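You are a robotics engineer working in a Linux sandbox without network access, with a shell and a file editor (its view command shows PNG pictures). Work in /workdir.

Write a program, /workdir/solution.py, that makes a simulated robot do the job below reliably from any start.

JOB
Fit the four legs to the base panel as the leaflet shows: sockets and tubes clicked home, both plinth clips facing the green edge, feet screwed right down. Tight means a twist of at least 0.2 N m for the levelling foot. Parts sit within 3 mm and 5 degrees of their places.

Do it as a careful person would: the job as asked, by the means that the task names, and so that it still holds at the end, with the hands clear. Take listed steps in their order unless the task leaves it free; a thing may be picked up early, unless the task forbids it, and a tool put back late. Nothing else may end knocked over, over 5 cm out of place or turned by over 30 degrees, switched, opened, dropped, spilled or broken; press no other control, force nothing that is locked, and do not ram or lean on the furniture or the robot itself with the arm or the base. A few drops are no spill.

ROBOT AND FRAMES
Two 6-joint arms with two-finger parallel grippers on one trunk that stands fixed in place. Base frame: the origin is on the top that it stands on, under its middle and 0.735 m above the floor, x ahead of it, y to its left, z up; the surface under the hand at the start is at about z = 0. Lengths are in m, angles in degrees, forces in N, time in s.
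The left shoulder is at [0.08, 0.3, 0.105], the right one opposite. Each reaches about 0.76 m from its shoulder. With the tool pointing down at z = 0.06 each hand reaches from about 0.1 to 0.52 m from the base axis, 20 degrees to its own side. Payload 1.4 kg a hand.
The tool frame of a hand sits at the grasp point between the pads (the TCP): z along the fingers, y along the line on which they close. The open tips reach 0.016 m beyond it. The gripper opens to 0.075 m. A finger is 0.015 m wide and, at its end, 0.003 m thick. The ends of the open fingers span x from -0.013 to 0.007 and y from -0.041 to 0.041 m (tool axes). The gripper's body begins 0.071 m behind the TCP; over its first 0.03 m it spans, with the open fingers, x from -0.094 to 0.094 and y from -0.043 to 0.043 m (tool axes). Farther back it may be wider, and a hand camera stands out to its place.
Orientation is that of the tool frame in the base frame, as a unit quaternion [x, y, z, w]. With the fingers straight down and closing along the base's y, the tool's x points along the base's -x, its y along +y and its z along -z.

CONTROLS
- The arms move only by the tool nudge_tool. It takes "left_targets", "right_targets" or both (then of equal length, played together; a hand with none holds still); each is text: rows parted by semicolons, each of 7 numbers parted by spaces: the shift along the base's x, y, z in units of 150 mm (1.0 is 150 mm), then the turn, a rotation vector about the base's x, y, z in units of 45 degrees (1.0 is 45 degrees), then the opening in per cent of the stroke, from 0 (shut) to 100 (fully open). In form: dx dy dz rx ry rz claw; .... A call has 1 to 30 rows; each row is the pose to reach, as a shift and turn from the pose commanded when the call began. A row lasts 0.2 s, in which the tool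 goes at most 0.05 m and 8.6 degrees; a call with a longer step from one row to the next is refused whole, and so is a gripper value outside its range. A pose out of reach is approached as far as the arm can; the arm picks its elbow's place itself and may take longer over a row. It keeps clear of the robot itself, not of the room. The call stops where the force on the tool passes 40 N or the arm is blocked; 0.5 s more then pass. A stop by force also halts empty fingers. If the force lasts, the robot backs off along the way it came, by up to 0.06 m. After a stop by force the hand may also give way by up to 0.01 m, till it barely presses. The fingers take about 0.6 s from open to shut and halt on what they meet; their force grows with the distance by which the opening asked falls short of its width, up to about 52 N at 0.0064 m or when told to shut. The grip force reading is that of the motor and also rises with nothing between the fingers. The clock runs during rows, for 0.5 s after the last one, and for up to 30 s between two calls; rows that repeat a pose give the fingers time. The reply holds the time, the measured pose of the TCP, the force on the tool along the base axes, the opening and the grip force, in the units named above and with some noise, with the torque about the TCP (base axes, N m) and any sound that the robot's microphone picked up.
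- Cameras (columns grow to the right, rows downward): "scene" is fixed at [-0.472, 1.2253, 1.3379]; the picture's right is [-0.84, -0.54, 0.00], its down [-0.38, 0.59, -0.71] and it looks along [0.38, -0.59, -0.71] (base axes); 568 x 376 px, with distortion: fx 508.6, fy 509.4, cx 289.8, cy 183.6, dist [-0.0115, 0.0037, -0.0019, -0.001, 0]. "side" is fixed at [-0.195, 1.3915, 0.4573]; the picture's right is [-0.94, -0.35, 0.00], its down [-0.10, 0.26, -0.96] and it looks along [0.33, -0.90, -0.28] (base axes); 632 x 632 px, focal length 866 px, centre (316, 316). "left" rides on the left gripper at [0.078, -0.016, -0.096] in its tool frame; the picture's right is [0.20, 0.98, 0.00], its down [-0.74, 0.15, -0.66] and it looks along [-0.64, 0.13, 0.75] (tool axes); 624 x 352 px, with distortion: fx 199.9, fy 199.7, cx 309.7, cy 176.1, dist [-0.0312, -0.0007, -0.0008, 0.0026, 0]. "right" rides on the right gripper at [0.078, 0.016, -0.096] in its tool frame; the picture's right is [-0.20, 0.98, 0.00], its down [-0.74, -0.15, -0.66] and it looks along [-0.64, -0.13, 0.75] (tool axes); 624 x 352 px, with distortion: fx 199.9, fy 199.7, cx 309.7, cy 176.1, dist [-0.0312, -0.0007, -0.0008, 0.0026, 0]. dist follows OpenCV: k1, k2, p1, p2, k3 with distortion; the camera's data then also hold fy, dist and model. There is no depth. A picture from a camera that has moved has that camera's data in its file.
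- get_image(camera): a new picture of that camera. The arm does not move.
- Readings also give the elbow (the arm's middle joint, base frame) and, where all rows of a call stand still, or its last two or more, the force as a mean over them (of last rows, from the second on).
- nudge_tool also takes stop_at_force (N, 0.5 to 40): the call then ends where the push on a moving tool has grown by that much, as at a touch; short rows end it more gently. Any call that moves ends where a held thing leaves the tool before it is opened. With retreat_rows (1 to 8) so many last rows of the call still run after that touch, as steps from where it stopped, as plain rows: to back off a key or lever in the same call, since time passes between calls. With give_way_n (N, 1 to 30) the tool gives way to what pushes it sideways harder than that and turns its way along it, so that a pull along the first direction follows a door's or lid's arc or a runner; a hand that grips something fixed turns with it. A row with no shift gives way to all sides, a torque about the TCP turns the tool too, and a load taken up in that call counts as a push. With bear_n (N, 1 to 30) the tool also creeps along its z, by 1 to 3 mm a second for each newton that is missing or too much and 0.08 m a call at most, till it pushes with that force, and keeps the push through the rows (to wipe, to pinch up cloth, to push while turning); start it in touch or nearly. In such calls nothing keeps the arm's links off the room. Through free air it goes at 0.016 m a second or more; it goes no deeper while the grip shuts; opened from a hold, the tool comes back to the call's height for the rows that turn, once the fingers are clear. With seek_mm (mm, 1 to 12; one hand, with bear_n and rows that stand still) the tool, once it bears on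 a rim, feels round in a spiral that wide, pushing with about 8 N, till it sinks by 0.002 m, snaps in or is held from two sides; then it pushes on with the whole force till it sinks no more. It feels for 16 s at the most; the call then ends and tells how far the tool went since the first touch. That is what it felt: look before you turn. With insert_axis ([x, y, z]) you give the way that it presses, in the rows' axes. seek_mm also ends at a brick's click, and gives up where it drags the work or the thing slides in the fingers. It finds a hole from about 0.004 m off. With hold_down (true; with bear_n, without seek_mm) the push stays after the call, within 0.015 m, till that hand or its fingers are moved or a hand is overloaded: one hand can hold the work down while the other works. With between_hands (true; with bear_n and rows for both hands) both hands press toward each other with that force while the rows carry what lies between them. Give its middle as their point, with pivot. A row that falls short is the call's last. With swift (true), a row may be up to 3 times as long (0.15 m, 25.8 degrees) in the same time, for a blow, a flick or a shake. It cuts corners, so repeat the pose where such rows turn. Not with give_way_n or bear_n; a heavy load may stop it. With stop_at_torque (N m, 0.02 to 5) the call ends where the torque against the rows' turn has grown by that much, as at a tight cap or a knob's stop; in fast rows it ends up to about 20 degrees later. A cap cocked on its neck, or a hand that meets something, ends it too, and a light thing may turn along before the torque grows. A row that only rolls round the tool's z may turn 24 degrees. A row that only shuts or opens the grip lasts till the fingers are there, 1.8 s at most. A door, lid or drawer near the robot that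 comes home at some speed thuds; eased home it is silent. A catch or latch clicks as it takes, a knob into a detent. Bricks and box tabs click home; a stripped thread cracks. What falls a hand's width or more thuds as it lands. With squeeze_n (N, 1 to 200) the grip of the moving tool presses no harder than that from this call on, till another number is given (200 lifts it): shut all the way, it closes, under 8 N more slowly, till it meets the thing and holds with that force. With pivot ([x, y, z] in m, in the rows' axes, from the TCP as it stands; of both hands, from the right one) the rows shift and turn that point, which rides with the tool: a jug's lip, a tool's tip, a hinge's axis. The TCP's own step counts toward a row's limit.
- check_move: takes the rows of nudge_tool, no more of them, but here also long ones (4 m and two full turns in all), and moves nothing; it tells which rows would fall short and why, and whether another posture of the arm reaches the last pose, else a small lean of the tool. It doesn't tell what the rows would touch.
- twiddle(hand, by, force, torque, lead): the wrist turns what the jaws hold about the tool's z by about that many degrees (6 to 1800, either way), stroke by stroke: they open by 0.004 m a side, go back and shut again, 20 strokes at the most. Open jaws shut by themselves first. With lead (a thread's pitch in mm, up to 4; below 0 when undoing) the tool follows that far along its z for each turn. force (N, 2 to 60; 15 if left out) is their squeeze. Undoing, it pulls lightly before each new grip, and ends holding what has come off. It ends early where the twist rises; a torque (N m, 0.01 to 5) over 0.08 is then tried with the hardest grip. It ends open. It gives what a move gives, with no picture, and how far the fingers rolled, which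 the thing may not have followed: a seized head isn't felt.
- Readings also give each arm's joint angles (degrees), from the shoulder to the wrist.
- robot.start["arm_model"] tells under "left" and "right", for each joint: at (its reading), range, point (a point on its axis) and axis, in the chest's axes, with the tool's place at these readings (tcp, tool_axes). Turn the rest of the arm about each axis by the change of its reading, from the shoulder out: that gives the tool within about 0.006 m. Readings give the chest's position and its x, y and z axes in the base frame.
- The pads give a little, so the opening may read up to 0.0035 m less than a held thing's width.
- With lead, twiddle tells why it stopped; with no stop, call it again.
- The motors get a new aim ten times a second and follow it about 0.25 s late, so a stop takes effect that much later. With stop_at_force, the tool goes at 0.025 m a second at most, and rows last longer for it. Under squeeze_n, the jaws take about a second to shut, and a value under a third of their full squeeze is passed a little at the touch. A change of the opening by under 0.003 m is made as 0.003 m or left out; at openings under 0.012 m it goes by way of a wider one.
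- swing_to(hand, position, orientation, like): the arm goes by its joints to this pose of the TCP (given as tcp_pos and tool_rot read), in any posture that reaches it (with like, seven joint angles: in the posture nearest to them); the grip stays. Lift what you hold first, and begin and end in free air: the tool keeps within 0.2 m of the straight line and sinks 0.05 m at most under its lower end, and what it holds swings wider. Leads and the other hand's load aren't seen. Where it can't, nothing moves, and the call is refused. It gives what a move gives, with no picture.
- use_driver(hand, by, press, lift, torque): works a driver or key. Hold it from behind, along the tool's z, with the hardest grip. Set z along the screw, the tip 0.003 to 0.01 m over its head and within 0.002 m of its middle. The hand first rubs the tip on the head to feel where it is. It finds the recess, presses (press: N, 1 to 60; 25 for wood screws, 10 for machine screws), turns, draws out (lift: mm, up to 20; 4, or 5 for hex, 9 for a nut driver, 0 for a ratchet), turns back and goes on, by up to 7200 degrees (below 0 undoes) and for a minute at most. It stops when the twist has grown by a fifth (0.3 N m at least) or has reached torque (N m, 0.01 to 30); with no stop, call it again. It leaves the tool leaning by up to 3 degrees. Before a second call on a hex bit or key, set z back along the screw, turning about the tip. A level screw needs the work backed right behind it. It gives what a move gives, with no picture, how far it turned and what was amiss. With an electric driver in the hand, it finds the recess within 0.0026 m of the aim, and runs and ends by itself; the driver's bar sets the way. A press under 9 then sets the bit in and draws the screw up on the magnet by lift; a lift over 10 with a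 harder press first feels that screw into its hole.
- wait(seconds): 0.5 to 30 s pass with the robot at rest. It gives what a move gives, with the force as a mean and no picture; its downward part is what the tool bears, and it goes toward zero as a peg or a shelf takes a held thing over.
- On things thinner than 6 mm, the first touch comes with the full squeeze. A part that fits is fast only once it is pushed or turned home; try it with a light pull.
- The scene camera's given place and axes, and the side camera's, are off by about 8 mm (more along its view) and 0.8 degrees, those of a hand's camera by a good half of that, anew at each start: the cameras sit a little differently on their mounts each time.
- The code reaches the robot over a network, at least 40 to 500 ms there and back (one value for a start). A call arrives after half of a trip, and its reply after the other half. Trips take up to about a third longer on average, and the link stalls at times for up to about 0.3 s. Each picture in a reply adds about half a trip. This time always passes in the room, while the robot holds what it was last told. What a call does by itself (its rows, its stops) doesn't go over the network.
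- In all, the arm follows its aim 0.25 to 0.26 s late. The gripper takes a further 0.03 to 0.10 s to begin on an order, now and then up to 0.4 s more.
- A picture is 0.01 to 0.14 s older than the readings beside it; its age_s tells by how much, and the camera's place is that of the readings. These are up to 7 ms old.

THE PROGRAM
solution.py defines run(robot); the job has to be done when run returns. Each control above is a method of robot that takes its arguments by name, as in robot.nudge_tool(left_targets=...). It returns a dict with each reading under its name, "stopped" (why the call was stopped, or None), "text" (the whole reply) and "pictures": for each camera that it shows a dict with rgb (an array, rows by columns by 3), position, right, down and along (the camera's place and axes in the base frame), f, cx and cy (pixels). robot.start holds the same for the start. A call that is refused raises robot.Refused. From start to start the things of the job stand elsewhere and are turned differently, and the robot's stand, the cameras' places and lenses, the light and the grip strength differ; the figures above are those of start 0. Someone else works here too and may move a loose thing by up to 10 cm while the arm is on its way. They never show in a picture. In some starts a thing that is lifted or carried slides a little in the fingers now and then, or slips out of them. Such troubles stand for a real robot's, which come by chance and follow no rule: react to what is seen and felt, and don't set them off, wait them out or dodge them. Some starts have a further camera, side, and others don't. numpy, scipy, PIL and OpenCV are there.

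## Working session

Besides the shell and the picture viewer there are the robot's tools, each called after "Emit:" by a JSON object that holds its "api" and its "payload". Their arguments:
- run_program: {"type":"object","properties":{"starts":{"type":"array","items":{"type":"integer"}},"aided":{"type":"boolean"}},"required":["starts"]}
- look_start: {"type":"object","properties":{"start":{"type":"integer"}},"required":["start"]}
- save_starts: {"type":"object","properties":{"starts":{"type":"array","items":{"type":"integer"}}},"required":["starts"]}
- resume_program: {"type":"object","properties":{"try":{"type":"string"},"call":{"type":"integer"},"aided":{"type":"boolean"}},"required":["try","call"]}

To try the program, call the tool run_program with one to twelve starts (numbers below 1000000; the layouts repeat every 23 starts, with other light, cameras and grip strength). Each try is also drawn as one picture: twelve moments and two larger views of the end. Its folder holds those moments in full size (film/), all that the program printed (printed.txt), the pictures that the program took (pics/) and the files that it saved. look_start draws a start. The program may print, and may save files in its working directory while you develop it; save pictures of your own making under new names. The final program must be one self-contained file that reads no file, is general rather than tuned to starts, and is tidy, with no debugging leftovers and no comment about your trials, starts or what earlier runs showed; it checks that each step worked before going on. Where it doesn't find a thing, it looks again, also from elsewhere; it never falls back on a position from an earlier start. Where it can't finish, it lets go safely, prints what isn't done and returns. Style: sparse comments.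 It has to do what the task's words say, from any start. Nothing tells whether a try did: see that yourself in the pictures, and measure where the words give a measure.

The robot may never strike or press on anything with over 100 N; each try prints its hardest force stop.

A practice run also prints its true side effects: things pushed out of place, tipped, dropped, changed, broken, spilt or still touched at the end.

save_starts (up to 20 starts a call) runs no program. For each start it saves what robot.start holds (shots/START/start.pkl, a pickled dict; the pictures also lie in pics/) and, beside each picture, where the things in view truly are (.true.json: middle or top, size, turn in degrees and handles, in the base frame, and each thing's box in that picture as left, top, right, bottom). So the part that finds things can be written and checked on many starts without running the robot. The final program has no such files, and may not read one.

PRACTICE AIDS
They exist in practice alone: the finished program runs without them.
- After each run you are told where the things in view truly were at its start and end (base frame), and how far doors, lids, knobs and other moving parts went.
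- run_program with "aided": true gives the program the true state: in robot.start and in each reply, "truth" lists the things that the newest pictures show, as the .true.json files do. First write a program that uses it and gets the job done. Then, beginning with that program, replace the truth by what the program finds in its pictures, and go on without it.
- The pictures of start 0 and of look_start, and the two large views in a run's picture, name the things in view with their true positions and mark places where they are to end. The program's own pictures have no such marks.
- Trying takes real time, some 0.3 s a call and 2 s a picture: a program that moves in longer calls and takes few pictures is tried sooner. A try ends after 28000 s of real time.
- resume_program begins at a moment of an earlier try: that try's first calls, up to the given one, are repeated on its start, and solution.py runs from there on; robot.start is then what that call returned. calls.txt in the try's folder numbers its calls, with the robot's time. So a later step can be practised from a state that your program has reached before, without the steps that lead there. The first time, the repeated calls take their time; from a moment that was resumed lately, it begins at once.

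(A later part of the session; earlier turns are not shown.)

```bash
cd /workdir/dev; wc -l kin.py vis.py shapes.py world.py find.py arm.py room.py cell.py plan.py job.py debug.py build.py drop.py; cat job.py
```

```text
   190 kin.py
   180 vis.py
    50 shapes.py
   189 world.py
   185 find.py
   237 arm.py
   108 room.py
   210 cell.py
   129 plan.py
   551 job.py
   110 debug.py
    14 build.py
    81 drop.py
  2234 total


# The job

HALF = {'socket': 0.022, 'tube': 0.0535, 'clip': 0.009, 'foot': 0.021}
HOLES = {'socket': (2, 3, 0, 1), 'tube': (2, 3, 0, 1), 'clip': (0, 1), 'foot': (0, 1, 2, 3)}
CORNERS = 'front right', 'front left', 'back right', 'back left'
PITCH, BOTTOMED, TIGHT, PRESS = 0.003, 0.17, 0.29, 28
SHOULDER_HEIGHT = 0.046


class Seat:
    """Where one part of one leg belongs; the part first meets the leg when it is higher by entry."""
    LEVEL = {'socket': 0.010, 'tube': 0.058, 'clip': 0.041, 'foot': 0.104}
    ENTRY = {'socket': 0.012, 'tube': 0.0275, 'clip': 0.0795, 'foot': 0.0285}

    def __init__(self, panel, kind, hole):
        self.panel, self.kind, self.hole, self.below, self.part = panel, kind, hole, [], None
        self.done, self.unsure, self.presses = False, False, 0
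        self.T = pose(rz(np.pi), Panel.holes[hole] + self.LEVEL[kind] * EZ)
        self.entry = self.ENTRY[kind]
        self.release = {'clip': 0.006, 'foot': 0.011}.get(kind, 0.0)
        self.push = {'socket': 0.8, 'tube': 0.2}.get(kind, 0.0)

    def __str__(self):
        return 'the %s %s' % (CORNERS[self.hole], self.kind)

    @property
    def pose(self):
        return self.panel.T @ self.T

    def miss(self, part):
        """The part's lower end sideways, its height above its place, and its lean."""
        T = inv(self.pose) @ part.pose
        return np.r_[apply(T, -HALF[self.kind] * EZ)[:2], T[2, 3], T[:2, 2]]

    def guesses(self, anywhere):
        """The poses that the part can have on its leg, in the frame of its place."""
        if self.kind == 'clip':
            return np.vstack([pose(rz(np.arange(0, 360, 1.5) * DEG), z * EZ) for z in (0, SHOULDER_HEIGHT)[:1 + anywhere]])
        return shift(np.arange(0, self.entry, 0.0005)[:, None] * EZ)

    def turned(self):
        T = inv(self.pose) @ self.part.pose
        return np.arctan2(T[1, 0], T[0, 0])


class Wrench:
    """A hand at a foot, with the turns that it can give it in one stroke."""

    def __init__(self, arm, seat, hold, start, length):
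        self.arm, self.seat, self.hold, self.start, self.length = arm, seat, hold, start, length

    def tool(self, angles, sunk=0.0):
        height = np.maximum(self.seat.miss(self.seat.part)[2] - sunk, 0) + 0 * angles
        return raised(self.seat.pose @ pose(rz(self.start - angles)), height[..., None]) @ self.hold

    def turn(self, angle, down, aside=0.0):
        """Turn the gripped foot clockwise, bearing on it with these forces; gives the twist at the end."""
        arm, point = self.arm, self.seat.part.pose[:3, 3]
        angles = np.linspace(0, angle, 2 + int(angle / (8 * DEG)))[1:]
        path = arm.readings_for(self.tool(angles, PITCH * angles / (2 * np.pi)))
        plain = np.array(arm.lead(path))
        force = aside * unit((point - arm_base(arm.hand)) * [1, 1, 0]) - down * EZ
        push = arm.pushing(path, point, force) - path
        share = next((k for k in np.linspace(1, 0.05, 20) if arm.allowed(plain + k * push, path, MOST_OVERREACH - 0.006).all()), 0)
        arm.play(arm.rows(plain + share * push, 0.9))
        resistance = arm.torque[2]
        note('stroke', angle / DEG, down * share, aside, twist(inv(self.tool(angle)) @ arm.pose) * MM, arm.force, arm.torque, arm.width)
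        if down > 4:
            arm.play(arm.rows([path[-1]], 0.6))
        return resistance


class Job(Cell):
    def __init__(self, robot):
        super().__init__(robot)
        self.seats, self.seat, self.snags, self.attempt, self.rests, self.trouble = [], None, [], None, None, None

    def snag_cost(self, part, arm, grasp):
        """Ways that went wrong before are the less welcome."""
        return sum(3.0 * (a is arm) + 5.0 * (a is arm and g is grasp) for p, a, g in self.snags if np.linalg.norm(p - part.pose[:3, 3]) < 0.02)

    def choose(self, seats):
        """The part, arm and grasp for the first seat, such that all of these seats are served best, and the cost of that grasp."""
        kind = seats[0].kind
        loose = [p for p in self.parts if p.kind == kind and p.parent is None]
        ways = [(arm, grasp) for arm in self.arms for grasp in GRASPS[kind]]
        picks = np.array([[pick_costs(self, arm, part, grasp).min() + self.snag_cost(part, arm, grasp) for arm, grasp in ways] for part in loose])
        places = np.array([[seat_costs(self, arm, loose[0], grasp, seat).min() for arm, grasp in ways] for seat in seats])
        one_armed = (places.reshape(len(seats), 1, 2, -1).min(3) + picks.reshape(len(loose), 2, -1).min(2)).min(2)
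        costs = np.minimum((places[:, None] + picks).min(2), np.minimum(one_armed + REGRASP, 4 * REGRASP))
        costs[0] += NEVER * (picks.min(1) >= NEVER)
        j = linear_sum_assignment(costs)[1][0]
        note('choose', costs)
        part, total, self.rests = loose[j], picks[j] + places[0], None
        if total.min() > REGRASP:
            *self.rests, to_go = detours(self, part, ways, places[0])
            total = picks[j] + to_go
        return part, *ways[total.argmin()], picks[j, total.argmin()] if total.min() < NEVER else NEVER

    def confirm(self, arm, part):
        """See that a loose part is still where it was."""
        part.loosen(part.unrest())
        if not self.observe(arm, [part])[part].sound:
            self.drop(part)
            raise Halted('the %s has moved' % part.kind)

    def shove(self, part, most):
        """Push a part that is hard to grip a little way over the table; tells whether there was a way to that costs no more than most."""
        options = [o for o in pushes(self, part, self.rng) if o[0] < most]
        if options:
            cost, arm, start, end = min(options, key=lambda o: o[0])
            note('shove', cost, arm.hand, start[:3, 3], end[:3, 3])
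            before = part.pose[:3, 3]
            self.park(arm.other)
            self.travel(arm, arm.readings_for(backed(start, 0.055)), 0.0)
            self.confirm(arm, part)
            offset = shift(part.pose[:3, 3] - before)
            self.drop(part)
            arm.low = True
            arm.slide(offset @ start)
            arm.align(np.eye(4), offset @ start, np.r_[[0.002] * 3, [4 * DEG] * 3], tries=4)
            arm.slide(offset @ end, 0.15)
            self.withdraw(arm)
        return bool(options)

    def reach(self, arm, part, grasp, turn):
        """Bring the open fingers round the part."""
        def tool():
            return part.pose @ turn @ grasp.T

        note('reach', arm.hand, part.kind, part.pose[:3, 3], 'tilt', grasp.tilt)
        self.attempt = part.pose[:3, 3], arm, grasp
        self.park(arm.other)
        self.travel(arm, arm.readings_for(backed(tool(), 0.055)), grasp.opening)
        tolerance = np.r_[0.0015, 0.002, 0.0012, [3 * DEG] * 3]
        if part.parent is None:
            self.confirm(arm, part)
        else:
            self.observe(arm, [part])
        arm.low = True
        arm.slide(backed(tool(), 0.003))
        arm.align(np.eye(4), tool(), tolerance)
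        self.observe(arm, [part])
        arm.align(np.eye(4), tool(), 1.3 * tolerance)

    def clasp(self, arm, part, grasp, turn):
        arm.grip(0.0, 200)
        arm.wait()
        note('gripped', arm.width, twist(inv(part.pose @ turn @ grasp.T) @ arm.pose) * MM)
        if abs(arm.width + 0.001 - grasp.width) > 0.005:
            if part.parent is None:
                self.drop(part)
            raise Halted('the fingers missed the %s' % part.kind)
        part.T = part.T @ turn
        part.attach(arm)
        arm.held, arm.grasp, arm.held_width = part, grasp, arm.width
        part.loosen(np.r_[0.0007, 0.006, 0.0007, 5 * DEG, DEG, 5 * DEG])
        axis = part.T[:3, 2]
        part.bind(np.array([np.r_[EY, 0, 0, 0], np.r_[0, 0, 0, np.cross(axis, EY)]]),
                  np.array([inv(grasp.T)[1, 3] - part.T[1, 3], -axis[1]]), [0.0002, 0.4 * DEG])

    def fetch(self, seats):
        kind = seats[0].kind
        if self.missing(kind):
            self.search(kind)
        if not any(p.kind == kind and p.parent is None for p in self.parts):
            raise Halted('no %s was found' % kind)
        part, arm, grasp, cost = self.choose(seats)
        if cost > 40 and self.shove(part, cost - REGRASP):
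            return
        if cost >= NEVER:
            raise Halted('no %s can be reached' % kind)
        turn = TURNS[pick_costs(self, arm, part, grasp).argmin()]
        self.reach(arm, part, grasp, turn)
        self.clasp(arm, part, grasp, turn)
        arm.slide(raised(arm.pose, 0.03))
        arm.low, arm.tries = False, 0
        self.check_hold(arm)

    def check_hold(self, arm):
        """See how the part sits in the fingers; it may have slid."""
        part = arm.held
        part.loosen(np.r_[0.0003, 0, 0.0003, 0, 0.3 * DEG, 0])
        fit = self.observe(arm, [part])[part]
        if arm.lost_hold():
            raise Halted('the %s slipped out' % part.kind)
        if not fit.sound:
            before = self.belief.P.copy()
            part.loosen(np.r_[0.004, 0, 0.004, 0, 10 * DEG, 0])
            fit = self.match(arm.shot, [part], max(0.72, fit.quality + 0.15))[part]
            if not fit.sound:
                self.belief.P = before
        note('in hand', arm.width, twist(part.T @ arm.grasp.T) * MM, fit.sound)

    def withdraw(self, arm, upward=False):
        arm.slide(raised(arm.pose, 0.09) if upward else backed(arm.pose, 0.055))
        arm.low = False

    def let_go(self, arm, parent):
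        part, arm.held = arm.held, None
        part.attach(parent)
        part.loosen(spread(0.001, 0.001, 1, 1))
        arm.ease()
        arm.grip(arm.grasp.opening)
        self.withdraw(arm, parent and part.kind == 'clip')

    def put_down(self, arm):
        """Lay the held part where it can be taken up again in a better way."""
        part = arm.held
        poses, rest = self.rests or (resting_places(self, part), 0)
        costs = stances(self, arm, part.kind, poses, inv(part.T), arm.grasp.opening, [part]) + np.reshape(rest, (-1, 1))
        if costs.min(initial=NEVER) >= NEVER:
            self.rests = None
            raise Halted('there is no room to put the %s down' % part.kind)
        i, k = np.unravel_index(costs.argmin(), costs.shape)
        note('put down', costs.min(), poses[i][:3, 3], poses[i][:3, 2])
        goal = poses[i] @ TURNS[k]
        self.travel(arm, arm.readings_for(raised(goal, 0.03) @ inv(part.T)))
        self.check_hold(arm)
        arm.low = True
        arm.slide(raised(goal, 0.008) @ inv(part.T))
        arm.align(part.T, goal, np.r_[0.005, 0.005, 0.003, 2 * DEG, 2 * DEG, 6 * DEG], hover=0.006)
        arm.sink(part.pose[:3, 3], part.pose[2, 3] - goal[2, 3] + 0.001)
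        self.let_go(arm, None)
        part.T = pose(goal[:3, :3], np.r_[part.T[:2, 3], goal[2, 3]])
        self.belief.reset(part.slot, part.unrest())
        self.observe(arm, [part])

    def engage(self, arm, seat, turn, height, slack):
        """Line the held part up over what it meets at this height above its place, and lower it a little way in."""
        part, tip = arm.held, shift(-HALF[seat.kind] * EZ)
        tolerance = np.r_[slack, slack, 0.003, 1.5 * DEG, 1.5 * DEG, (2 if part.kind == 'clip' else 6) * DEG]
        for offset in (0, 0, EX, -EX, EY, -EY):
            goal = seat.pose @ turn @ shift(0.0015 * offset * np.ones(3))
            arm.slide(raised(goal, height + 0.009) @ inv(part.T), 0.3)
            for _ in range(3):
                self.check_hold(arm)
                if arm.align(part.T @ tip, raised(goal, height) @ tip, tolerance, hover=0.006) == 0:
                    break
            note('hover', seat.miss(part) * MM[:5])
            arm.sink(part.pose[:3, 3], seat.miss(part)[2] - height + 0.003)
            note('sunk', seat.miss(part) * MM[:5], arm.force)
            if np.linalg.norm((inv(goal) @ part.pose @ tip)[:2, 3]) < 0.001 + 2 * slack:
                arm.bear(arm.readings_for(raised(goal, height - 0.012) @ inv(part.T)), part.pose[:3, 3], 6 * (part.kind == 'socket'))
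                note('tried', seat.miss(part) * MM[:5], arm.force)
                if seat.miss(part)[2] < height - 0.0045:
                    return
        raise Halted('the %s does not go in' % part.kind)

    def press_home(self, arm, seat, turn):
        """Push harder and harder till the part snaps in."""
        part = arm.held
        q = arm.readings_for(seat.pose @ turn @ inv(part.T))
        for force in (3, 12, 17, 22, 27, 32, 36):
            given = arm.bear(q, seat.pose[:3, 3], force)
            note('push', given, seat.miss(part) * MM[:5], arm.force, arm.width)
            if 'snap' in arm.heard or given < force:
                break
        arm.bear(q, seat.pose[:3, 3], 0, 0.3)
        seat.presses += 1

    def thread_clip(self, arm, seat):
        """Lead the clip over the tube's shoulder and down to the socket."""
        part = arm.held
        if seat.miss(part)[2] > SHOULDER_HEIGHT:
            self.engage(arm, seat, np.eye(4), SHOULDER_HEIGHT, 0.0007)
        for height in (0.02, 0.005):
            arm.slide(raised(seat.pose, height) @ inv(part.T), 0.15)
            self.check_hold(arm)
            note('clip', seat.miss(part) * MM[:5], seat.turned() / DEG, arm.force)
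        arm.align(part.T, raised(seat.pose, 0.003), np.r_[0.0015, 0.0015, 0.003, 2 * DEG, 2 * DEG, 1.5 * DEG], tries=4)

    def settle(self, arm, seat, turn, length=0.0):
        """Bring the held part, which is on its leg, as far as this grip can, and let go of it."""
        part = arm.held
        if part.kind == 'clip':
            self.thread_clip(arm, seat)
        elif part.kind == 'foot':
            arm.bear(arm.readings_for(raised(seat.pose @ turn, seat.release) @ inv(part.T)), part.pose[:3, 3], 1)
            self.check_hold(arm)
            if length:
                Wrench(arm, seat, inv(part.T), twist(turn)[5], length).turn(length, 2)
        else:
            self.press_home(arm, seat, turn)
        self.leave(arm, seat)

    def deliver(self, arm, seat):
        part = arm.held
        costs = seat_costs(self, arm, part, arm.grasp, seat, inv(part.T))
        note('deliver', seat.hole, costs.min())
        arm.tries += 1
        if arm.tries > 2 or costs.min() > (3 * REGRASP if self.rests is None else self.rests[1].min()):
            return self.put_down(arm)
        start, length = sweep(costs) if part.kind == 'foot' and costs.min() < 20 else (costs.argmin() * 10 * DEG, 0)
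        turn = pose(rz(start))
        self.travel(arm, arm.readings_for(raised(seat.pose @ turn, seat.entry + 0.025) @ inv(part.T)))
        self.check_hold(arm)
        arm.low = True
        self.engage(arm, seat, turn, seat.entry, 0.001 if part.kind == 'clip' else 0.0006)
        seat.part, part.below = part, seat.below
        self.settle(arm, seat, turn, length)

    def leave(self, arm, seat):
        self.panel.loosen(spread(0.0004, 0, 0, 0.1))
        self.let_go(arm, self.panel)
        self.review(seat, arm)

    def locate(self, seat, anywhere=True):
        """Look from up to three sides for where the part is on its leg; tells whether it was plainly seen."""
        part, guesses, scores = seat.part, seat.guesses(anywhere), 0
        others, part.T = [p for p in self.parts if p is not part], seat.T
        for arm in self.inspect(part, 3):
            self.observe(arm, without=part)
            scores = scores + np.array([evidence(arm.shot, inv(arm.camera), part.shape, seat.pose @ guess, others) for guess in guesses])
            part.T = seat.T @ guesses[scores.argmax()]
            resting = part.kind == 'clip' and seat.miss(part)[2] < 0.001
            self.belief.reset(part.slot, spread(0.0006, 0.0003, 0.5, 2) if resting else spread(0.001, 0.002, 2, 2))
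            seen = scores.max() > (np.median(scores) + 15 if part.kind == 'clip' else 0) and self.match(arm.shot, [part])[part].sound
            note('plate', seat.hole, seen, scores.max(), np.median(scores), seat.turned() / DEG, seat.miss(part) * MM[:5])
            note('truth', None, part)
            if seen:
                return True
        return False

    def review(self, seat, arm=None):
        """See where the part on the leg has got to, first with the hand that has just left it."""
        part = seat.part
        snapped, height = any('snap' in a.heard for a in self.arms), max(seat.miss(part)[2], 0)
        if snapped or part.kind == 'clip' and height < 0.012:
            height = 0.0
        part.T = raised(seat.T @ pose(rz(seat.turned())), height)
        self.belief.reset(part.slot, spread(0.0004, 0.0003, 0.5, 1) if snapped else spread(0.0008, 0.002, 1.2, 1.5))
        seen = arm and self.observe(arm, [part])[part].sound or snapped or self.locate(seat)
        note('left', seen, seat.miss(part) * MM[:5], seat.turned() / DEG)
        note('truth', arm, part)
        seat.unsure = False
        if not seen:
            seat.part = None
            self.drop(part)
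        elif part.kind == 'clip':
            seat.done = seat.miss(part)[2] < 0.002
        elif part.kind != 'foot':
            seat.done = snapped or seat.miss(part)[2] < 0.001 and seat.presses > 1

    def take_up(self, seat):
        """Take a part that stands on its leg in the best grasp for the rest of the work."""
        part = seat.part
        if part.kind != 'clip':
            part.T = raised(seat.T, seat.miss(part)[2])
        options = [(pick_costs(self, arm, part, grasp, push=2.0 * (seat.push > 0))[0] + self.snag_cost(part, arm, grasp), arm, grasp)
                   for arm in self.arms for grasp in GRASPS[part.kind] if not grasp.by_wall]
        costs, arm, grasp = min(options, key=lambda o: o[0].min())
        if costs.min() >= NEVER:
            raise Halted('%s cannot be reached' % seat)
        turn = TURNS[costs.argmin()]
        self.reach(arm, part, grasp, turn)
        self.clasp(arm, part, grasp, turn)
        self.snags.append(self.attempt)
        self.settle(arm, seat, turn)

    def wrench_for(self, seat, firm=False):
        """Bring a hand to the foot in the way that gives the longest strokes or, if firm, the hardest pressure."""
        part, options = seat.part, []
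        for arm in self.arms:
            for grasp in GRASPS['foot']:
                costs = stances(self, arm, 'foot', [seat.pose], grasp.T, grasp.opening, [part, *seat.below], seat.miss(part)[2], 0.0)[0]
                Q = np.nan_to_num(arm.readings_for(seat.pose @ TURNS @ grasp.T))
                for force in range(PRESS, 10, -2) if firm else (0,):
                    start, length = sweep(costs + NEVER * ~arm.can_press(Q, seat.pose[:3, 3], force), 7 if firm else 17)
                    if length > 25 * DEG:
                        options.append((length / DEG + 15 * force - 0.25 * abs(grasp.tilt) - 3 * self.snag_cost(part, arm, grasp), arm, grasp, start, length))
        if not options:
            raise Halted('there is no room to turn %s' % seat)
        _, arm, grasp, start, length = max(options, key=lambda o: o[0])
        note('screw', arm.hand, grasp.tilt, start / DEG, length / DEG, firm)
        part.T = pose(seat.T[:3, :3], part.T[:3, 3])
        self.reach(arm, part, grasp, pose(rz(start)))
        return Wrench(arm, seat, grasp.T, start, length)

    def wind(self, wrench, angle, down=2, aside=0):
        """One stroke on the foot; gives the twist that it met."""
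        arm, seat, part = wrench.arm, wrench.seat, wrench.seat.part
        arm.grip(0.0, 200 if down > 4 else 30)
        if abs(arm.width - 0.0565) > 0.004:
            raise Halted('the fingers missed %s' % seat)
        resistance = wrench.turn(angle, down, aside)
        arm.grip(STROKE)
        part.T = raised(part.T, -np.clip(seat.miss(part)[2], 0, PITCH * angle / (2 * np.pi)))
        part.loosen(spread(0.0005, 0.001, 0.3, 0))
        for other in seat.below:
            other.loosen(spread(0.0002, 0, 0.2, 0))
        return resistance

    def rewind(self, wrench, angle):
        """Swing the open hand back for the next stroke, and see how low the foot is."""
        arm, part = wrench.arm, wrench.seat.part
        arm.follow(arm.readings_for(wrench.tool(np.linspace(angle, 0, 2 + int(angle / (8 * DEG)))[1:])))
        self.observe(arm, [part])
        note('foot', wrench.seat.miss(part) * MM[:5])
        note('truth', arm, part)
        arm.align(np.eye(4), wrench.tool(0.0), np.r_[0.0025, 0.0025, 0.002, 2.5 * DEG, 2.5 * DEG, 3 * DEG], tries=4)

    def run_down(self, seat):
        """Turn the foot lightly till it is nearly down."""
        wrench, heights = self.wrench_for(seat), [seat.miss(seat.part)[2]]
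        per_turn = int(np.ceil(2 * np.pi / wrench.length))
        while heights[-1] > 0.0012 and (len(heights) <= per_turn or heights[-1] < heights[-1 - per_turn] - PITCH / 3):
            self.wind(wrench, wrench.length)
            self.rewind(wrench, wrench.length)
            heights.append(seat.miss(seat.part)[2])
        self.withdraw(wrench.arm)

    def tighten(self, seat):
        """Turn the foot while pressing the leg on the panel, so that the leg only spins under more than the twist wanted."""
        wrench, twists = self.wrench_for(seat, True), [0.0]
        while True:
            spins = sum(t > BOTTOMED for t in twists)
            twists.append(self.wind(wrench, wrench.length, PRESS, np.clip(3 * (spins - 1), 0, 6)))
            if spins and np.mean(twists[-2:]) > TIGHT:
                break
            if spins > 4 or len(twists) * wrench.length > 600 * DEG:
                raise Halted('%s turns but does not get tight' % seat)
            self.rewind(wrench, wrench.length)
        note('tight', seat.hole, np.array(twists))
        self.withdraw(wrench.arm)

    def screw(self, seat):
        if seat.miss(seat.part)[2] > 0.002:
            self.run_down(seat)
        self.tighten(seat)
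        if seat.miss(seat.part)[2] > 0.0035:
            raise Halted('%s jams before it is down' % seat)
        seat.done = True

    def face_clip(self, seat):
        """Tightening spins the leg and its clip; spin them on, the tightening way, till the plate faces the green edge again."""
        foot = next(s for s in self.seats if s.kind == 'foot' and s.hole == seat.hole)
        for _ in range(8):
            seen = self.locate(seat, False)
            seat.done = seen and abs(seat.turned()) < 2.5 * DEG
            if seat.done:
                return
            left = seat.turned() % (2 * np.pi) if seen else np.pi
            left += DEG if left < 40 * DEG else -8 * DEG
            wrench = self.wrench_for(foot)
            strokes = int(np.ceil(left / wrench.length))
            for k in range(strokes):
                if k:
                    self.rewind(wrench, left / strokes)
                self.wind(wrench, left / strokes)
            self.withdraw(wrench.arm)
        raise Halted('%s does not face the green edge' % seat)

    def recover(self):
        """Get the hands into free air after a step that went wrong."""
        seat = self.seat
        for arm in self.arms:
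            arm.wait()
            arm.resync()
            part = arm.held
            if arm.lost_hold() and np.linalg.norm(seat.miss(part)[:2]) < 0.015:
                seat.part, part.below = part, seat.below
            if part and part is seat.part:
                self.leave(arm, seat)
            elif arm.lost_hold():
                self.drop(part)
                arm.held = None
            if arm.low:
                arm.low = False
                if arm.held:
                    arm.slide(raised(arm.pose, 0.03))
                else:
                    arm.ease()
                    arm.grip(max(arm.opening, min(arm.width + 0.016, STROKE)))
                    self.withdraw(arm)

    def persist(self, step, done, most):
        """Repeat a step till it is done, recovering from whatever goes wrong."""
        for _ in range(most):
            try:
                self.recover() if self.trouble else step()
                self.trouble = None
            except Halted as why:
                note('TROUBLE', why)
                self.snags += [self.attempt] if self.attempt else []
                self.trouble, self.attempt = why, None
                if self.seat:
                    self.seat.unsure = True
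            if done() and not self.trouble:
                return
        raise Halted(self.trouble or 'gave up on %s' % self.seat)

    def advance(self):
        seat, holder = self.seat, next((arm for arm in self.arms if arm.held), None)
        if holder:
            self.deliver(holder, seat)
        elif seat.part is None:
            self.fetch([s for s in self.seats if s.kind == seat.kind and not s.done])
        elif seat.unsure:
            self.review(seat)
        elif seat.kind == 'foot':
            self.screw(seat)
        else:
            self.take_up(seat)

    def check_clip(self, seat):
        self.seat, seat.done = seat, False
        self.persist(lambda: self.face_clip(seat), lambda: seat.done, 6)

    def work(self):
        if not self.seats:
            self.persist(self.survey, lambda: self.floor == 0, 6)
            self.seats = [Seat(self.panel, kind, hole) for kind, holes in HOLES.items() for hole in holes]
        clips = [s for s in self.seats if s.kind == 'clip']
        for seat in self.seats:
            if not seat.done:
                note('checkpoint', self)
                for arm in self.arms:
                    arm.heard = ''
                self.seat, seat.below = seat, [s.part for s in self.seats if s.hole == seat.hole and s.done]
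                self.persist(self.advance, lambda: seat.done, 30)
                if seat.kind == 'foot' and seat.hole < len(clips):
                    self.check_clip(clips[seat.hole])
        note('checkpoint', self)
        for seat in clips:
            self.check_clip(seat)

    def wind_up(self):
        """Leave the hands empty and clear."""
        def step():
            for arm in self.arms:
                if arm.held:
                    self.put_down(arm)
            for arm in self.arms:
                self.park(arm)

        self.rests = None
        self.persist(step, lambda: all(parked(arm) and not arm.held for arm in self.arms), 8)


def run(robot):
    job = Job(robot)
    for stage in (job.work, job.wind_up):
        try:
            stage()
        except Halted as why:
            print('Stopped:', why)
    undone = [str(seat) for seat in job.seats if not seat.done] if job.seats else ['the whole job']
    print('Not done: ' + ', '.join(undone) if undone else 'All four legs are fitted.')
```

```bash
cd /workdir/dev; cat cell.py plan.py
```

```text
# Looking round

FIRST_VIEWS = np.array([[25, -10, 100, 75, 40, -90], [0, 0, 85, 75, 40, -90], [-30, -5, 95, 75, 40, -90], [-35, -20, 100, 70, 0, 0]]) * DEG
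COUNT = {'socket': 4, 'tube': 4, 'clip': 2, 'foot': 4}


def sight(shot, C, cells):
    """How well a camera at each of the poses C sees each spot of the table."""
    Q = apply(inv(C), np.c_[cells, np.full(len(cells), 0.02)])
    d2 = (Q ** 2).sum(-1)
    return shot.sees(Q.reshape(-1, 3), 15).reshape(d2.shape) * (C[..., 2, 3, None] ** 2 / d2) ** 3 / d2


class Cell(Room):
    def __init__(self, robot):
        self.belief, self.rng, self.last_seen = Belief(), np.random.default_rng(0), {}
        super().__init__([Arm(robot, hand, self.belief) for hand in SIGN])

    def travel(self, arm, goal, opening=None):
        if not np.isfinite(goal).all():
            raise Halted('the %s arm cannot reach there' % arm.hand)
        arm.resync()
        if opening is not None and abs(opening - arm.opening) > 0.002:
            arm.grip(opening)
        path = self.route(arm, goal, self.rng) or self.route(arm, goal, self.rng, room=0.006)
        note('travel', arm.hand, goal / DEG, path and len(path))
        if path is None:
            raise Halted('the %s arm found no clear way' % arm.hand)
        arm.follow(path, 0.9)

    def park(self, arm):
        if not parked(arm):
            self.travel(arm, mirrored(arm, PARKED))

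    def match(self, shot, things, least=0.0):
        """Learn from where the picture shows these things; gives their fits."""
        arm, fits = shot.arm, {}
        now = arm.q, arm.lean
        if shot.joints[0] is not arm.q:
            arm.moved(*shot.joints)
        for thing in things:
            if np.linalg.norm(thing.pose[:3, 3] - arm.camera[:3, 3]) < 0.6:
                fit = fits[thing] = Fit(shot, arm, thing, [o for o in self.parts if o is not thing], self.rng)
                fit.sound &= fit.quality > least
                if fit.sound:
                    self.belief.learn(fit.A, fit.H, fit.g)
        note('fits', shot, fits)
        if now[0] is not arm.q:
            arm.moved(*now)
        return fits

    def views(self, shots):
        out = []
        for shot in shots:
            now = shot.arm.q, shot.arm.lean
            shot.arm.moved(*shot.joints)
            out.append((shot, shot.arm.camera))
            shot.arm.moved(*now)
        return out

    def calibrate(self, arm, shots):
        """Find the panel in the pictures and tie the arm's geometry to it."""
        guesses = [(*panel_guess(shot, C), shot, C) for shot, C in self.views(shots)]
        now = arm.q, arm.lean
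        for score, T, shot, C in sorted(guesses, key=lambda g: -g[0]):
            if score > 1.2:
                if self.panel is None:
                    self.panel = Thing('panel', T)
                    self.belief.join(self.panel, spread(0.05, 0.0002, 0.02, 8))
                arm.moved(*shot.joints)
                H, back = np.diag(spread(0.012, 0.015, 6, 4) ** -2.0), inv(self.panel.T)
                self.belief.learn(adjoint(back) @ (self.panel.jacobian() - arm.jacobian(camera=True)), H, H @ twist(back @ arm.camera @ inv(C) @ T))
                arm.moved(*now)
                if any(fit.sound for fit in self.match(shot, [self.panel]).values()):
                    return sum(fit.sound for other in shots if other is not shot for fit in self.match(other, [self.panel]).values()) > 0
        return False

    def scan(self, arm, cells, shots, most, need):
        """Take more pictures until these spots of the table are well seen."""
        Q = mirrored(arm, self.rng.uniform([-70, -25, 45, 45, -45, -110], [115, 55, 125, 84, 45, 110], (9000, 6)) * DEG)
        T = arm.frames(Q)[0]
        C = T @ arm.mount
        keep = np.flatnonzero((C[:, 2, 2] < -0.8) & (C[:, 2, 3] < 0.36) & (T[:, 2, 3] > 0.15))[:900]
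        gains = sight(arm.shot, C[keep], cells)
        seen = sum(sight(shot, camera, cells) for shot, camera in self.views(shots)) + np.zeros(len(cells))
        for _ in range(most):
            gain = (np.sqrt(np.minimum(seen + gains, need)) - np.sqrt(np.minimum(seen, need))).mean(1) / np.sqrt(need)
            if gain.max() < 0.03:
                break
            for i in np.argsort(0.02 * np.abs(Q[keep] - arm.q).max(1) - gain / gain.max() * 0.2)[:60]:
                if self.clearance(arm, Q[keep[i]][None], arm.opening)[0] > 0.03 and self.route(arm, Q[keep[i]], self.rng):
                    self.travel(arm, Q[keep[i]])
                    shots.append(arm.look())
                    self.match(shots[-1], [self.panel])
                    seen += gains[i]
                    break

    def add(self, kind, T):
        part = Thing(kind, T)
        self.belief.join(part, part.unrest())
        self.parts.append(part)
        return part

    def drop(self, part):
        """Forget a part that is not where it was thought to be."""
        self.last_seen[part.kind] = part.pose[:2, 3]
        self.parts.remove(part)
        self.belief.members.remove(part)

    def missing(self, kind):
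        return COUNT[kind] - sum(p.kind == kind for p in self.parts)

    def over_panel(self):
        return np.abs(self.on_panel(GRID)).max(0) < 0.14

    def take_stock(self, views, area, fallen=()):
        """Check the loose parts in this area against the views, and add those that are new."""
        for part in [p for p in self.parts if p.parent is None and area[cell_of(p.T[:2, 3])]]:
            score = judge(best_views(views, part.T[:3, 3]), part.kind, part.T, [p for p in self.parts if p is not part], spread(0.002, 0, 0, 3), self.rng)[0]
            if 0 != score < 0.45:
                note('gone', part.kind, part.T[:3, 3], score)
                self.drop(part)
        for part in self.parts:
            area = area & (np.linalg.norm(GRID[:, :, None] - beads(part.kind, part.pose)[0][:, :2], axis=3).min(2) > 0.028)
        new = []
        for score, kind, T in detect(views, area, PANEL_TOP * self.over_panel(), self.parts, fallen, self.rng):
            note('found', kind, score, T[:3, 3], T[:3, 2])
            if self.missing(kind) and all(clearance(kind, T, p.kind, p.pose) > -0.012 for p in self.parts):
                new.append(self.add(kind, T))
        return new

    def search(self, kind):
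        """Look for a missing part, first near where one was last seen, then all over the table."""
        centre = self.last_seen.get(kind)
        for radius in (0.14, 0.3, 1.0) if centre is not None else (1.0, 1.0):
            distance = np.linalg.norm(GRID - (self.panel.T[:2, 3] if centre is None else centre), axis=2)
            area, shots = (self.table() | self.over_panel()) & (distance < radius), []
            nearest = np.linalg.norm(GRID - arm_base('left')[:2], axis=2) < np.linalg.norm(GRID - arm_base('right')[:2], axis=2) + 0.05
            for arm, share in zip(self.arms, (area & nearest, area & ~nearest)):
                if share.sum() > 0.2 * area.sum():
                    self.park(arm.other)
                    self.scan(arm, GRID[::8, ::8][share[::8, ::8]], shots, 3 + int(4 * radius), 14.0)
            new = self.take_stock(self.views(shots), area, [kind])
            for shot in shots:
                self.match(shot, new)
            if not self.missing(kind):
                return

    def survey(self):
        shots = []
        for arm in self.arms:
            T = fk(arm.hand, arm.q)
            arm.swing(ik(arm.hand, raised(T, max(0.14 - T[2, 3], 0))))
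        for arm in self.arms:
            own = []
            for q in [*FIRST_VIEWS, *(FIRST_VIEWS[::-1] + np.array([-12, 0, 0, 0, 0, 10]) * DEG)]:
                self.travel(arm, mirrored(arm, q), 0.0)
                own.append(arm.look())
                if len(own) % len(FIRST_VIEWS) == 0 and self.calibrate(arm, own):
                    break
            else:
                raise Halted('the panel was not found')
            shots += own
            v = -SIGN[arm.hand] * self.on_panel(GRID)[1]
            self.scan(arm, GRID[::8, ::8][(self.table() & (v > 0) & (v < 0.52))[::8, ::8]], shots, 6, 9.0)
            self.park(arm)
        views = self.views(shots)
        self.litter = litter(views, self.over_panel())
        self.take_stock(views, self.table())
        for arm in self.arms:
            self.belief.reset(arm.slot, 0.5 * arm.doubt)
        self.belief.reset(self.panel.slot, spread(0.002, 0.0002, 0.02, 0.5))
        for shot in shots:
            self.match(shot, [self.panel] + self.parts)
        self.floor = 0.0

    def observe(self, arm, first=(), without=None):
        """Take a picture and bring all that it shows up to date."""
        shot = arm.look()
        rest = sorted((p for p in self.parts if p not in first and p is not without), key=lambda p: np.linalg.norm(p.pose[:3, 3] - arm.camera[:3, 3]))
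        return self.match(shot, [self.panel, *rest[:8], *first])

    def viewpoints(self, arm, part, taken):
        """Joints from which the camera has the part in plain sight from the front, with their costs."""
        azimuth, tilt, gap, u, v = self.rng.uniform([-120, -25, 0.14, 0.15, 0.12], [120, 50, 0.28, 0.85, 0.6], (4000, 5)).T
        R, rays = tool_rot(azimuth * DEG, tilt * DEG), unit(arm.shot.rays(np.c_[u * arm.shot.w, v * arm.shot.h]))
        toward = -np.einsum('nij,nj->ni', R @ arm.mount[:3, :3], rays)
        Q = arm.readings_for(pose(R, part.pose[:3, 3] + gap[:, None] * toward - R @ arm.mount[:3, 3]))
        bearing = unit(toward[:, :2])
        cost = 0.1 * np.abs(Q - arm.q).max(1) + 4 * gap + 0.5 * bearing[:, 0] + 0.6 * np.abs(toward[:, 2] - 0.6) + sum(2 * np.maximum(bearing @ b - 0.6, 0) for b in taken)
        whole = arm.shot.sees(((gap[:, None] * rays)[:, None] + 0.04 * ring(8)).reshape(-1, 3)).reshape(-1, 8).all(1)
        keep = np.flatnonzero((margin(Q) > 6 * DEG) & (toward[:, 2] > 0.3) & (toward[:, 2] < 0.85) & whole)
        keep = keep[np.argsort(cost[keep])[:150]]
        keep = keep[self.clearance(arm, Q[keep], STROKE, resting=True) > 0.02] if len(keep) else keep
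        return [(cost[i], arm, Q[i], bearing[i]) for i in keep]

    def inspect(self, part, count):
        """Bring a hand's camera to up to count viewpoints of a part on the panel, one after another; yields that arm."""
        taken = []
        for _ in range(count):
            for _, arm, q, bearing in sorted((v for arm in self.arms for v in self.viewpoints(arm, part, taken)), key=lambda v: v[0]):
                back = inv(arm.frames(q)[0] @ arm.mount)
                if len(outline(arm.shot, part.shape, back @ part.pose, [(o.shape, back @ o.pose) for o in self.parts if o is not part]).Q) > 25:
                    self.park(arm.other)
                    self.travel(arm, q)
                    taken.append(bearing)
                    yield arm
                    break


# Choosing grasps

class Grasp:
    """The tool's pose in a part's frame, and the part's width between the pads."""

    def __init__(self, width, height, tilt, turn=0, back=0.0, ahead=0.0, aside=0.0, gape=0.02, cost=0.0):
        self.T = shift(ahead * EX) @ pose(rz(turn * DEG)) @ pose(tool_rot(0, tilt * DEG), [-back, aside, height])
        self.width, self.opening, self.cost, self.tilt = width, min(width + gape, STROKE), cost, tilt
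        self.by_wall = aside != 0


GRASPS = {'socket': [Grasp(0.043, 0.015, t, cost=(t < 0 or t > 45) * 2.0) for t in (-60, -45, -30, -15, 0, 10, 20, 30, 45, 60)] +
                    [Grasp(0.058, -0.008, t) for t in (-150, -135, 135, 150)],
          'tube': [Grasp(0.031, 0.038, t) for t in (0, 15, 30, 45)] +
                  [Grasp(w, h, t, back=np.sign(t) * 0.005, gape=0.016, cost=c + extra) for w, h, extra in ((0.034, 0.002, 0), (0.031, 0.036, 2))
                   for t, c in ((60, 0), (70, 1), (90, 2), (-45, 0), (-55, 1), (-70, 2), (-90, 2), (-125, 2), (115, 2))],
          'clip': [Grasp(0.042, 0.012, t, turn + off, gape=0.016, cost=abs(off) / 10 + (t / 30) ** 4) for turn in (0, 180) for off in (0, -22, 22) for t in (-20, 0, 15, 30, 45)] +
                  [Grasp(0.056, 0.012, t, turn, ahead=0.007, cost=(t / 30) ** 4) for turn in (90, -90) for t in (-20, 0, 15, 30, 45)] +
                  [Grasp(0.0075, 0.013, t, side * turn, back=0.0065, aside=side * 0.0172, gape=0.017, cost=3) for side in (-1, 1) for turn in range(-10, 191, 25) for t in (10, 30)],
          'foot': [Grasp(0.0574, 0.017, t, cost=(t < 0) * 2.0) for t in (-30, -15, 0, 10, 20, 30, 40, 50)] +
                  [Grasp(0.041, -0.016, t) for t in (-135, -126, 126, 135)]}
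RESTS = {'socket': lying(27.5, 0.022, 4), 'tube': lying(0, 0.0535) + lying(90, 0.017, 8), 'clip': lying(0, 0.009, 12), 'foot': lying(0, 0.021)}
SIDE_RESTS = {'socket': lying(105.3, 0.0265, 8), 'foot': lying(88, 0.0287, 8)}
TURNS = pose(rz(np.arange(0, 360, 10) * DEG))
NEVER, REGRASP = 1000.0, 12.0


def raised(T, by):
    return shift(by * EZ) @ T


def backed(T, by):
    """The tool pose drawn back, half upward and half along the fingers."""
    return shift(by * unit(EZ - T[..., :3, 2])) @ T


def stances(room, arm, kind, poses, hold, opening, skip, low=0.0, high=0.03, push=0.0):
    """The cost of having the tool at hold in the frame of a part, for each of its poses and each turn about its axis."""
    tool = np.array(poses)[:, None] @ TURNS[:1 if kind == 'clip' else None] @ hold
    cost = np.full(tool.shape[:2], NEVER)
    ok = (np.abs(tool[..., 2, 1]) < 0.55) & (tool[..., 2, 2] < -0.25)
    Q = arm.readings_for(np.array([raised(tool[ok], low), raised(tool[ok], high), backed(raised(tool[ok], low), 0.055)]))
    spare = margin(Q).min(0)
    Q, spare, ok[ok] = Q[:, spare > 0], spare[spare > 0], spare > 0
    if ok.any():
        gap = room.clearance(arm, Q.reshape(-1, 6), opening, skip=skip, resting=True).reshape(3, -1).min(0)
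        T, at, axes = chain(arm.hand, Q[0])
        levers = np.cross(axes, T[:, None, :3, 3] - at)[:, 3:, 2]
        cramped = (np.maximum(0.016 - gap, 0) / 0.005) ** 2 + (np.maximum(14 * DEG - spare, 0) / (6 * DEG)) ** 2 + 20 * ((gap < 0.002) | (spare < 3 * DEG))
        awkward = ((levers / 0.06) ** 2).sum(1) * (0.05 + push) + 0.2 * Q[0, :, 5] ** 2 + (T[:, 2, 1] / 0.25) ** 2
        for force in (18, 24, 30) if push else ():
            awkward += 4 * push * ~arm.can_press(Q[0], (tool[ok] @ inv(hold))[:, :3, 3], force)
        cost[ok] = np.where(gap < -0.002, NEVER, cramped + awkward)
    return cost


def pick_costs(room, arm, part, grasp, poses=None, push=0.0):
    return grasp.cost + stances(room, arm, part.kind, [part.pose] if poses is None else poses, grasp.T, grasp.opening, [part, *part.below], push=push)


def seat_costs(room, arm, part, grasp, seat, hold=None, low=None):
    return NEVER * grasp.by_wall + stances(room, arm, part.kind, [seat.pose], grasp.T if hold is None else hold, grasp.opening, [part, *seat.below],
                                           seat.release if low is None else low, seat.entry + 0.025, seat.push)[0]


def sweep(costs, most=17):
    """The longest run of usable turns: the angle at its anticlockwise end, and its length."""
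    ok = np.tile(costs < 20, 2)
    runs = [min(np.argmin(np.r_[ok[k + len(costs):k:-1], False]), most + 1) for k in range(len(costs))]
    k = int(np.argmax([n - 0.01 * np.roll(costs, -k - 1)[::-1][:n].sum() for k, n in enumerate(runs)]))
    return k * 10 * DEG, (runs[k] - 1) * 10 * DEG


def resting_places(room, part):
    """Poses in which the part could be put down for a fresh grip: mid-panel, and on bare table before each arm."""
    cells = GRID[::8, ::8]
    others = np.vstack([beads(p.kind, p.pose)[0][:, :2] for p in room.parts if p is not part] + [np.ones(2)])
    free = np.minimum(np.linalg.norm(cells[..., None, :] - others, axis=3).min(2) - 0.03, room.litter[::8, ::8] + 0.02)
    spots = [room.panel.T[:3, 3]] if np.linalg.norm(others - room.panel.T[:2, 3], axis=1).min() > 0.1 else []
    for arm in room.arms:
        reach = np.linalg.norm(cells - arm_base(arm.hand)[:2], axis=2)
        score = np.where(room.table(0.07)[::8, ::8], np.minimum(free, 0.1) - 0.2 * np.abs(reach - 0.33), 0)
        for _ in range(2):
            at = np.unravel_index(score.argmax(), score.shape)
            if free[at] > (0.065 if part.kind == 'tube' else 0.045) and score[at] > 0:
                spots.append(np.r_[cells[at], 0])
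            score[np.linalg.norm(cells - cells[at], axis=2) < 0.12] = 0
    rests = RESTS[part.kind] + SIDE_RESTS.get(part.kind, []) * int(part.pose[2, 2] < -0.5)
    return np.array([shift(p) @ rest for p in spots for rest in rests]).reshape(-1, 4, 4)


def detours(room, part, ways, direct):
    """Resting places with the cost still to come from each, and that cost for each way of holding the part."""
    poses = resting_places(room, part)
    there = np.array([pick_costs(room, arm, part, grasp, poses).min(1) for arm, grasp in ways])
    to_go, rest = direct, None
    for _ in range(3):
        rest = (there + to_go[:, None]).min(0, initial=NEVER) + REGRASP
        to_go = np.minimum(direct, (there + rest).min(1, initial=NEVER))
    return poses, rest, to_go


def pushes(room, part, rng, way=0.045, count=100000):
    """Ways to push a part with the shut fingers to where it is easier to grip: (cost, arm, tool at the start, tool at the end)."""
    headings, points = ring(12), apply(part.pose, part_balls(part.kind)[:, :3])
    moved, bottom, top = shift(way * headings) @ part.pose, points[:, 2].min(), points[:, 2].max()
    after = np.min([pick_costs(room, arm, part, grasp, moved).min(1) for arm in room.arms for grasp in GRASPS[part.kind]], 0)
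    for i, T in enumerate(moved):
        centres, radius = beads(part.kind, T)
        after[i] += REGRASP * any(clearance(part.kind, T, p.kind, p.pose) < 0.005 for p in room.parts if p is not part)
        after[i] += REGRASP * (bottom < PANEL_TOP / 2) * np.maximum(1 - room.litter[cell_of(centres[:, :2])].min() / radius, 0) * 2
    k = rng.integers(len(headings), size=count)
    azimuth, tilt, roll, level = rng.uniform([-np.pi, 0, -np.pi, bottom + 0.005], [np.pi, 55 * DEG, np.pi, bottom + 0.55 * (top - bottom)], (count, 4)).T
    R, behind = tool_rot(azimuth, tilt) @ rz(roll), ((part.pose[:3, 3] - points) @ headings.T).max(0)[k, None] + 0.014
    start = pose(R, part.pose[:3, 3] * [1, 1, 0] + level[:, None] * EZ - behind * headings[k] - 0.016 * R[..., 2])
    end = shift((way + 0.014) * headings[k]) @ start
    options = []
    for arm in room.arms:
        Q = arm.readings_for(np.array([start, backed(start, 0.055), end, backed(end, 0.055)]))
        keep = np.flatnonzero((margin(Q).min(0) > 5 * DEG) & (after[k] < after.min() + 2 * REGRASP) & (after[k] < NEVER))[:2500]
        gap = np.ones(len(keep))
        for rows, skip in zip(Q, ([], [], [part], [part])):
            if len(keep):
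                gap = np.minimum(gap, room.clearance(arm, rows[keep], 0.0, skip=skip, resting=True))
                keep, gap = keep[gap > 0.002], gap[gap > 0.002]
        options += [(after[k[i]] + (max(0.016 - g, 0) / 0.004) ** 2, arm, start[i], end[i]) for i, g in zip(keep, gap)]
    return options
```

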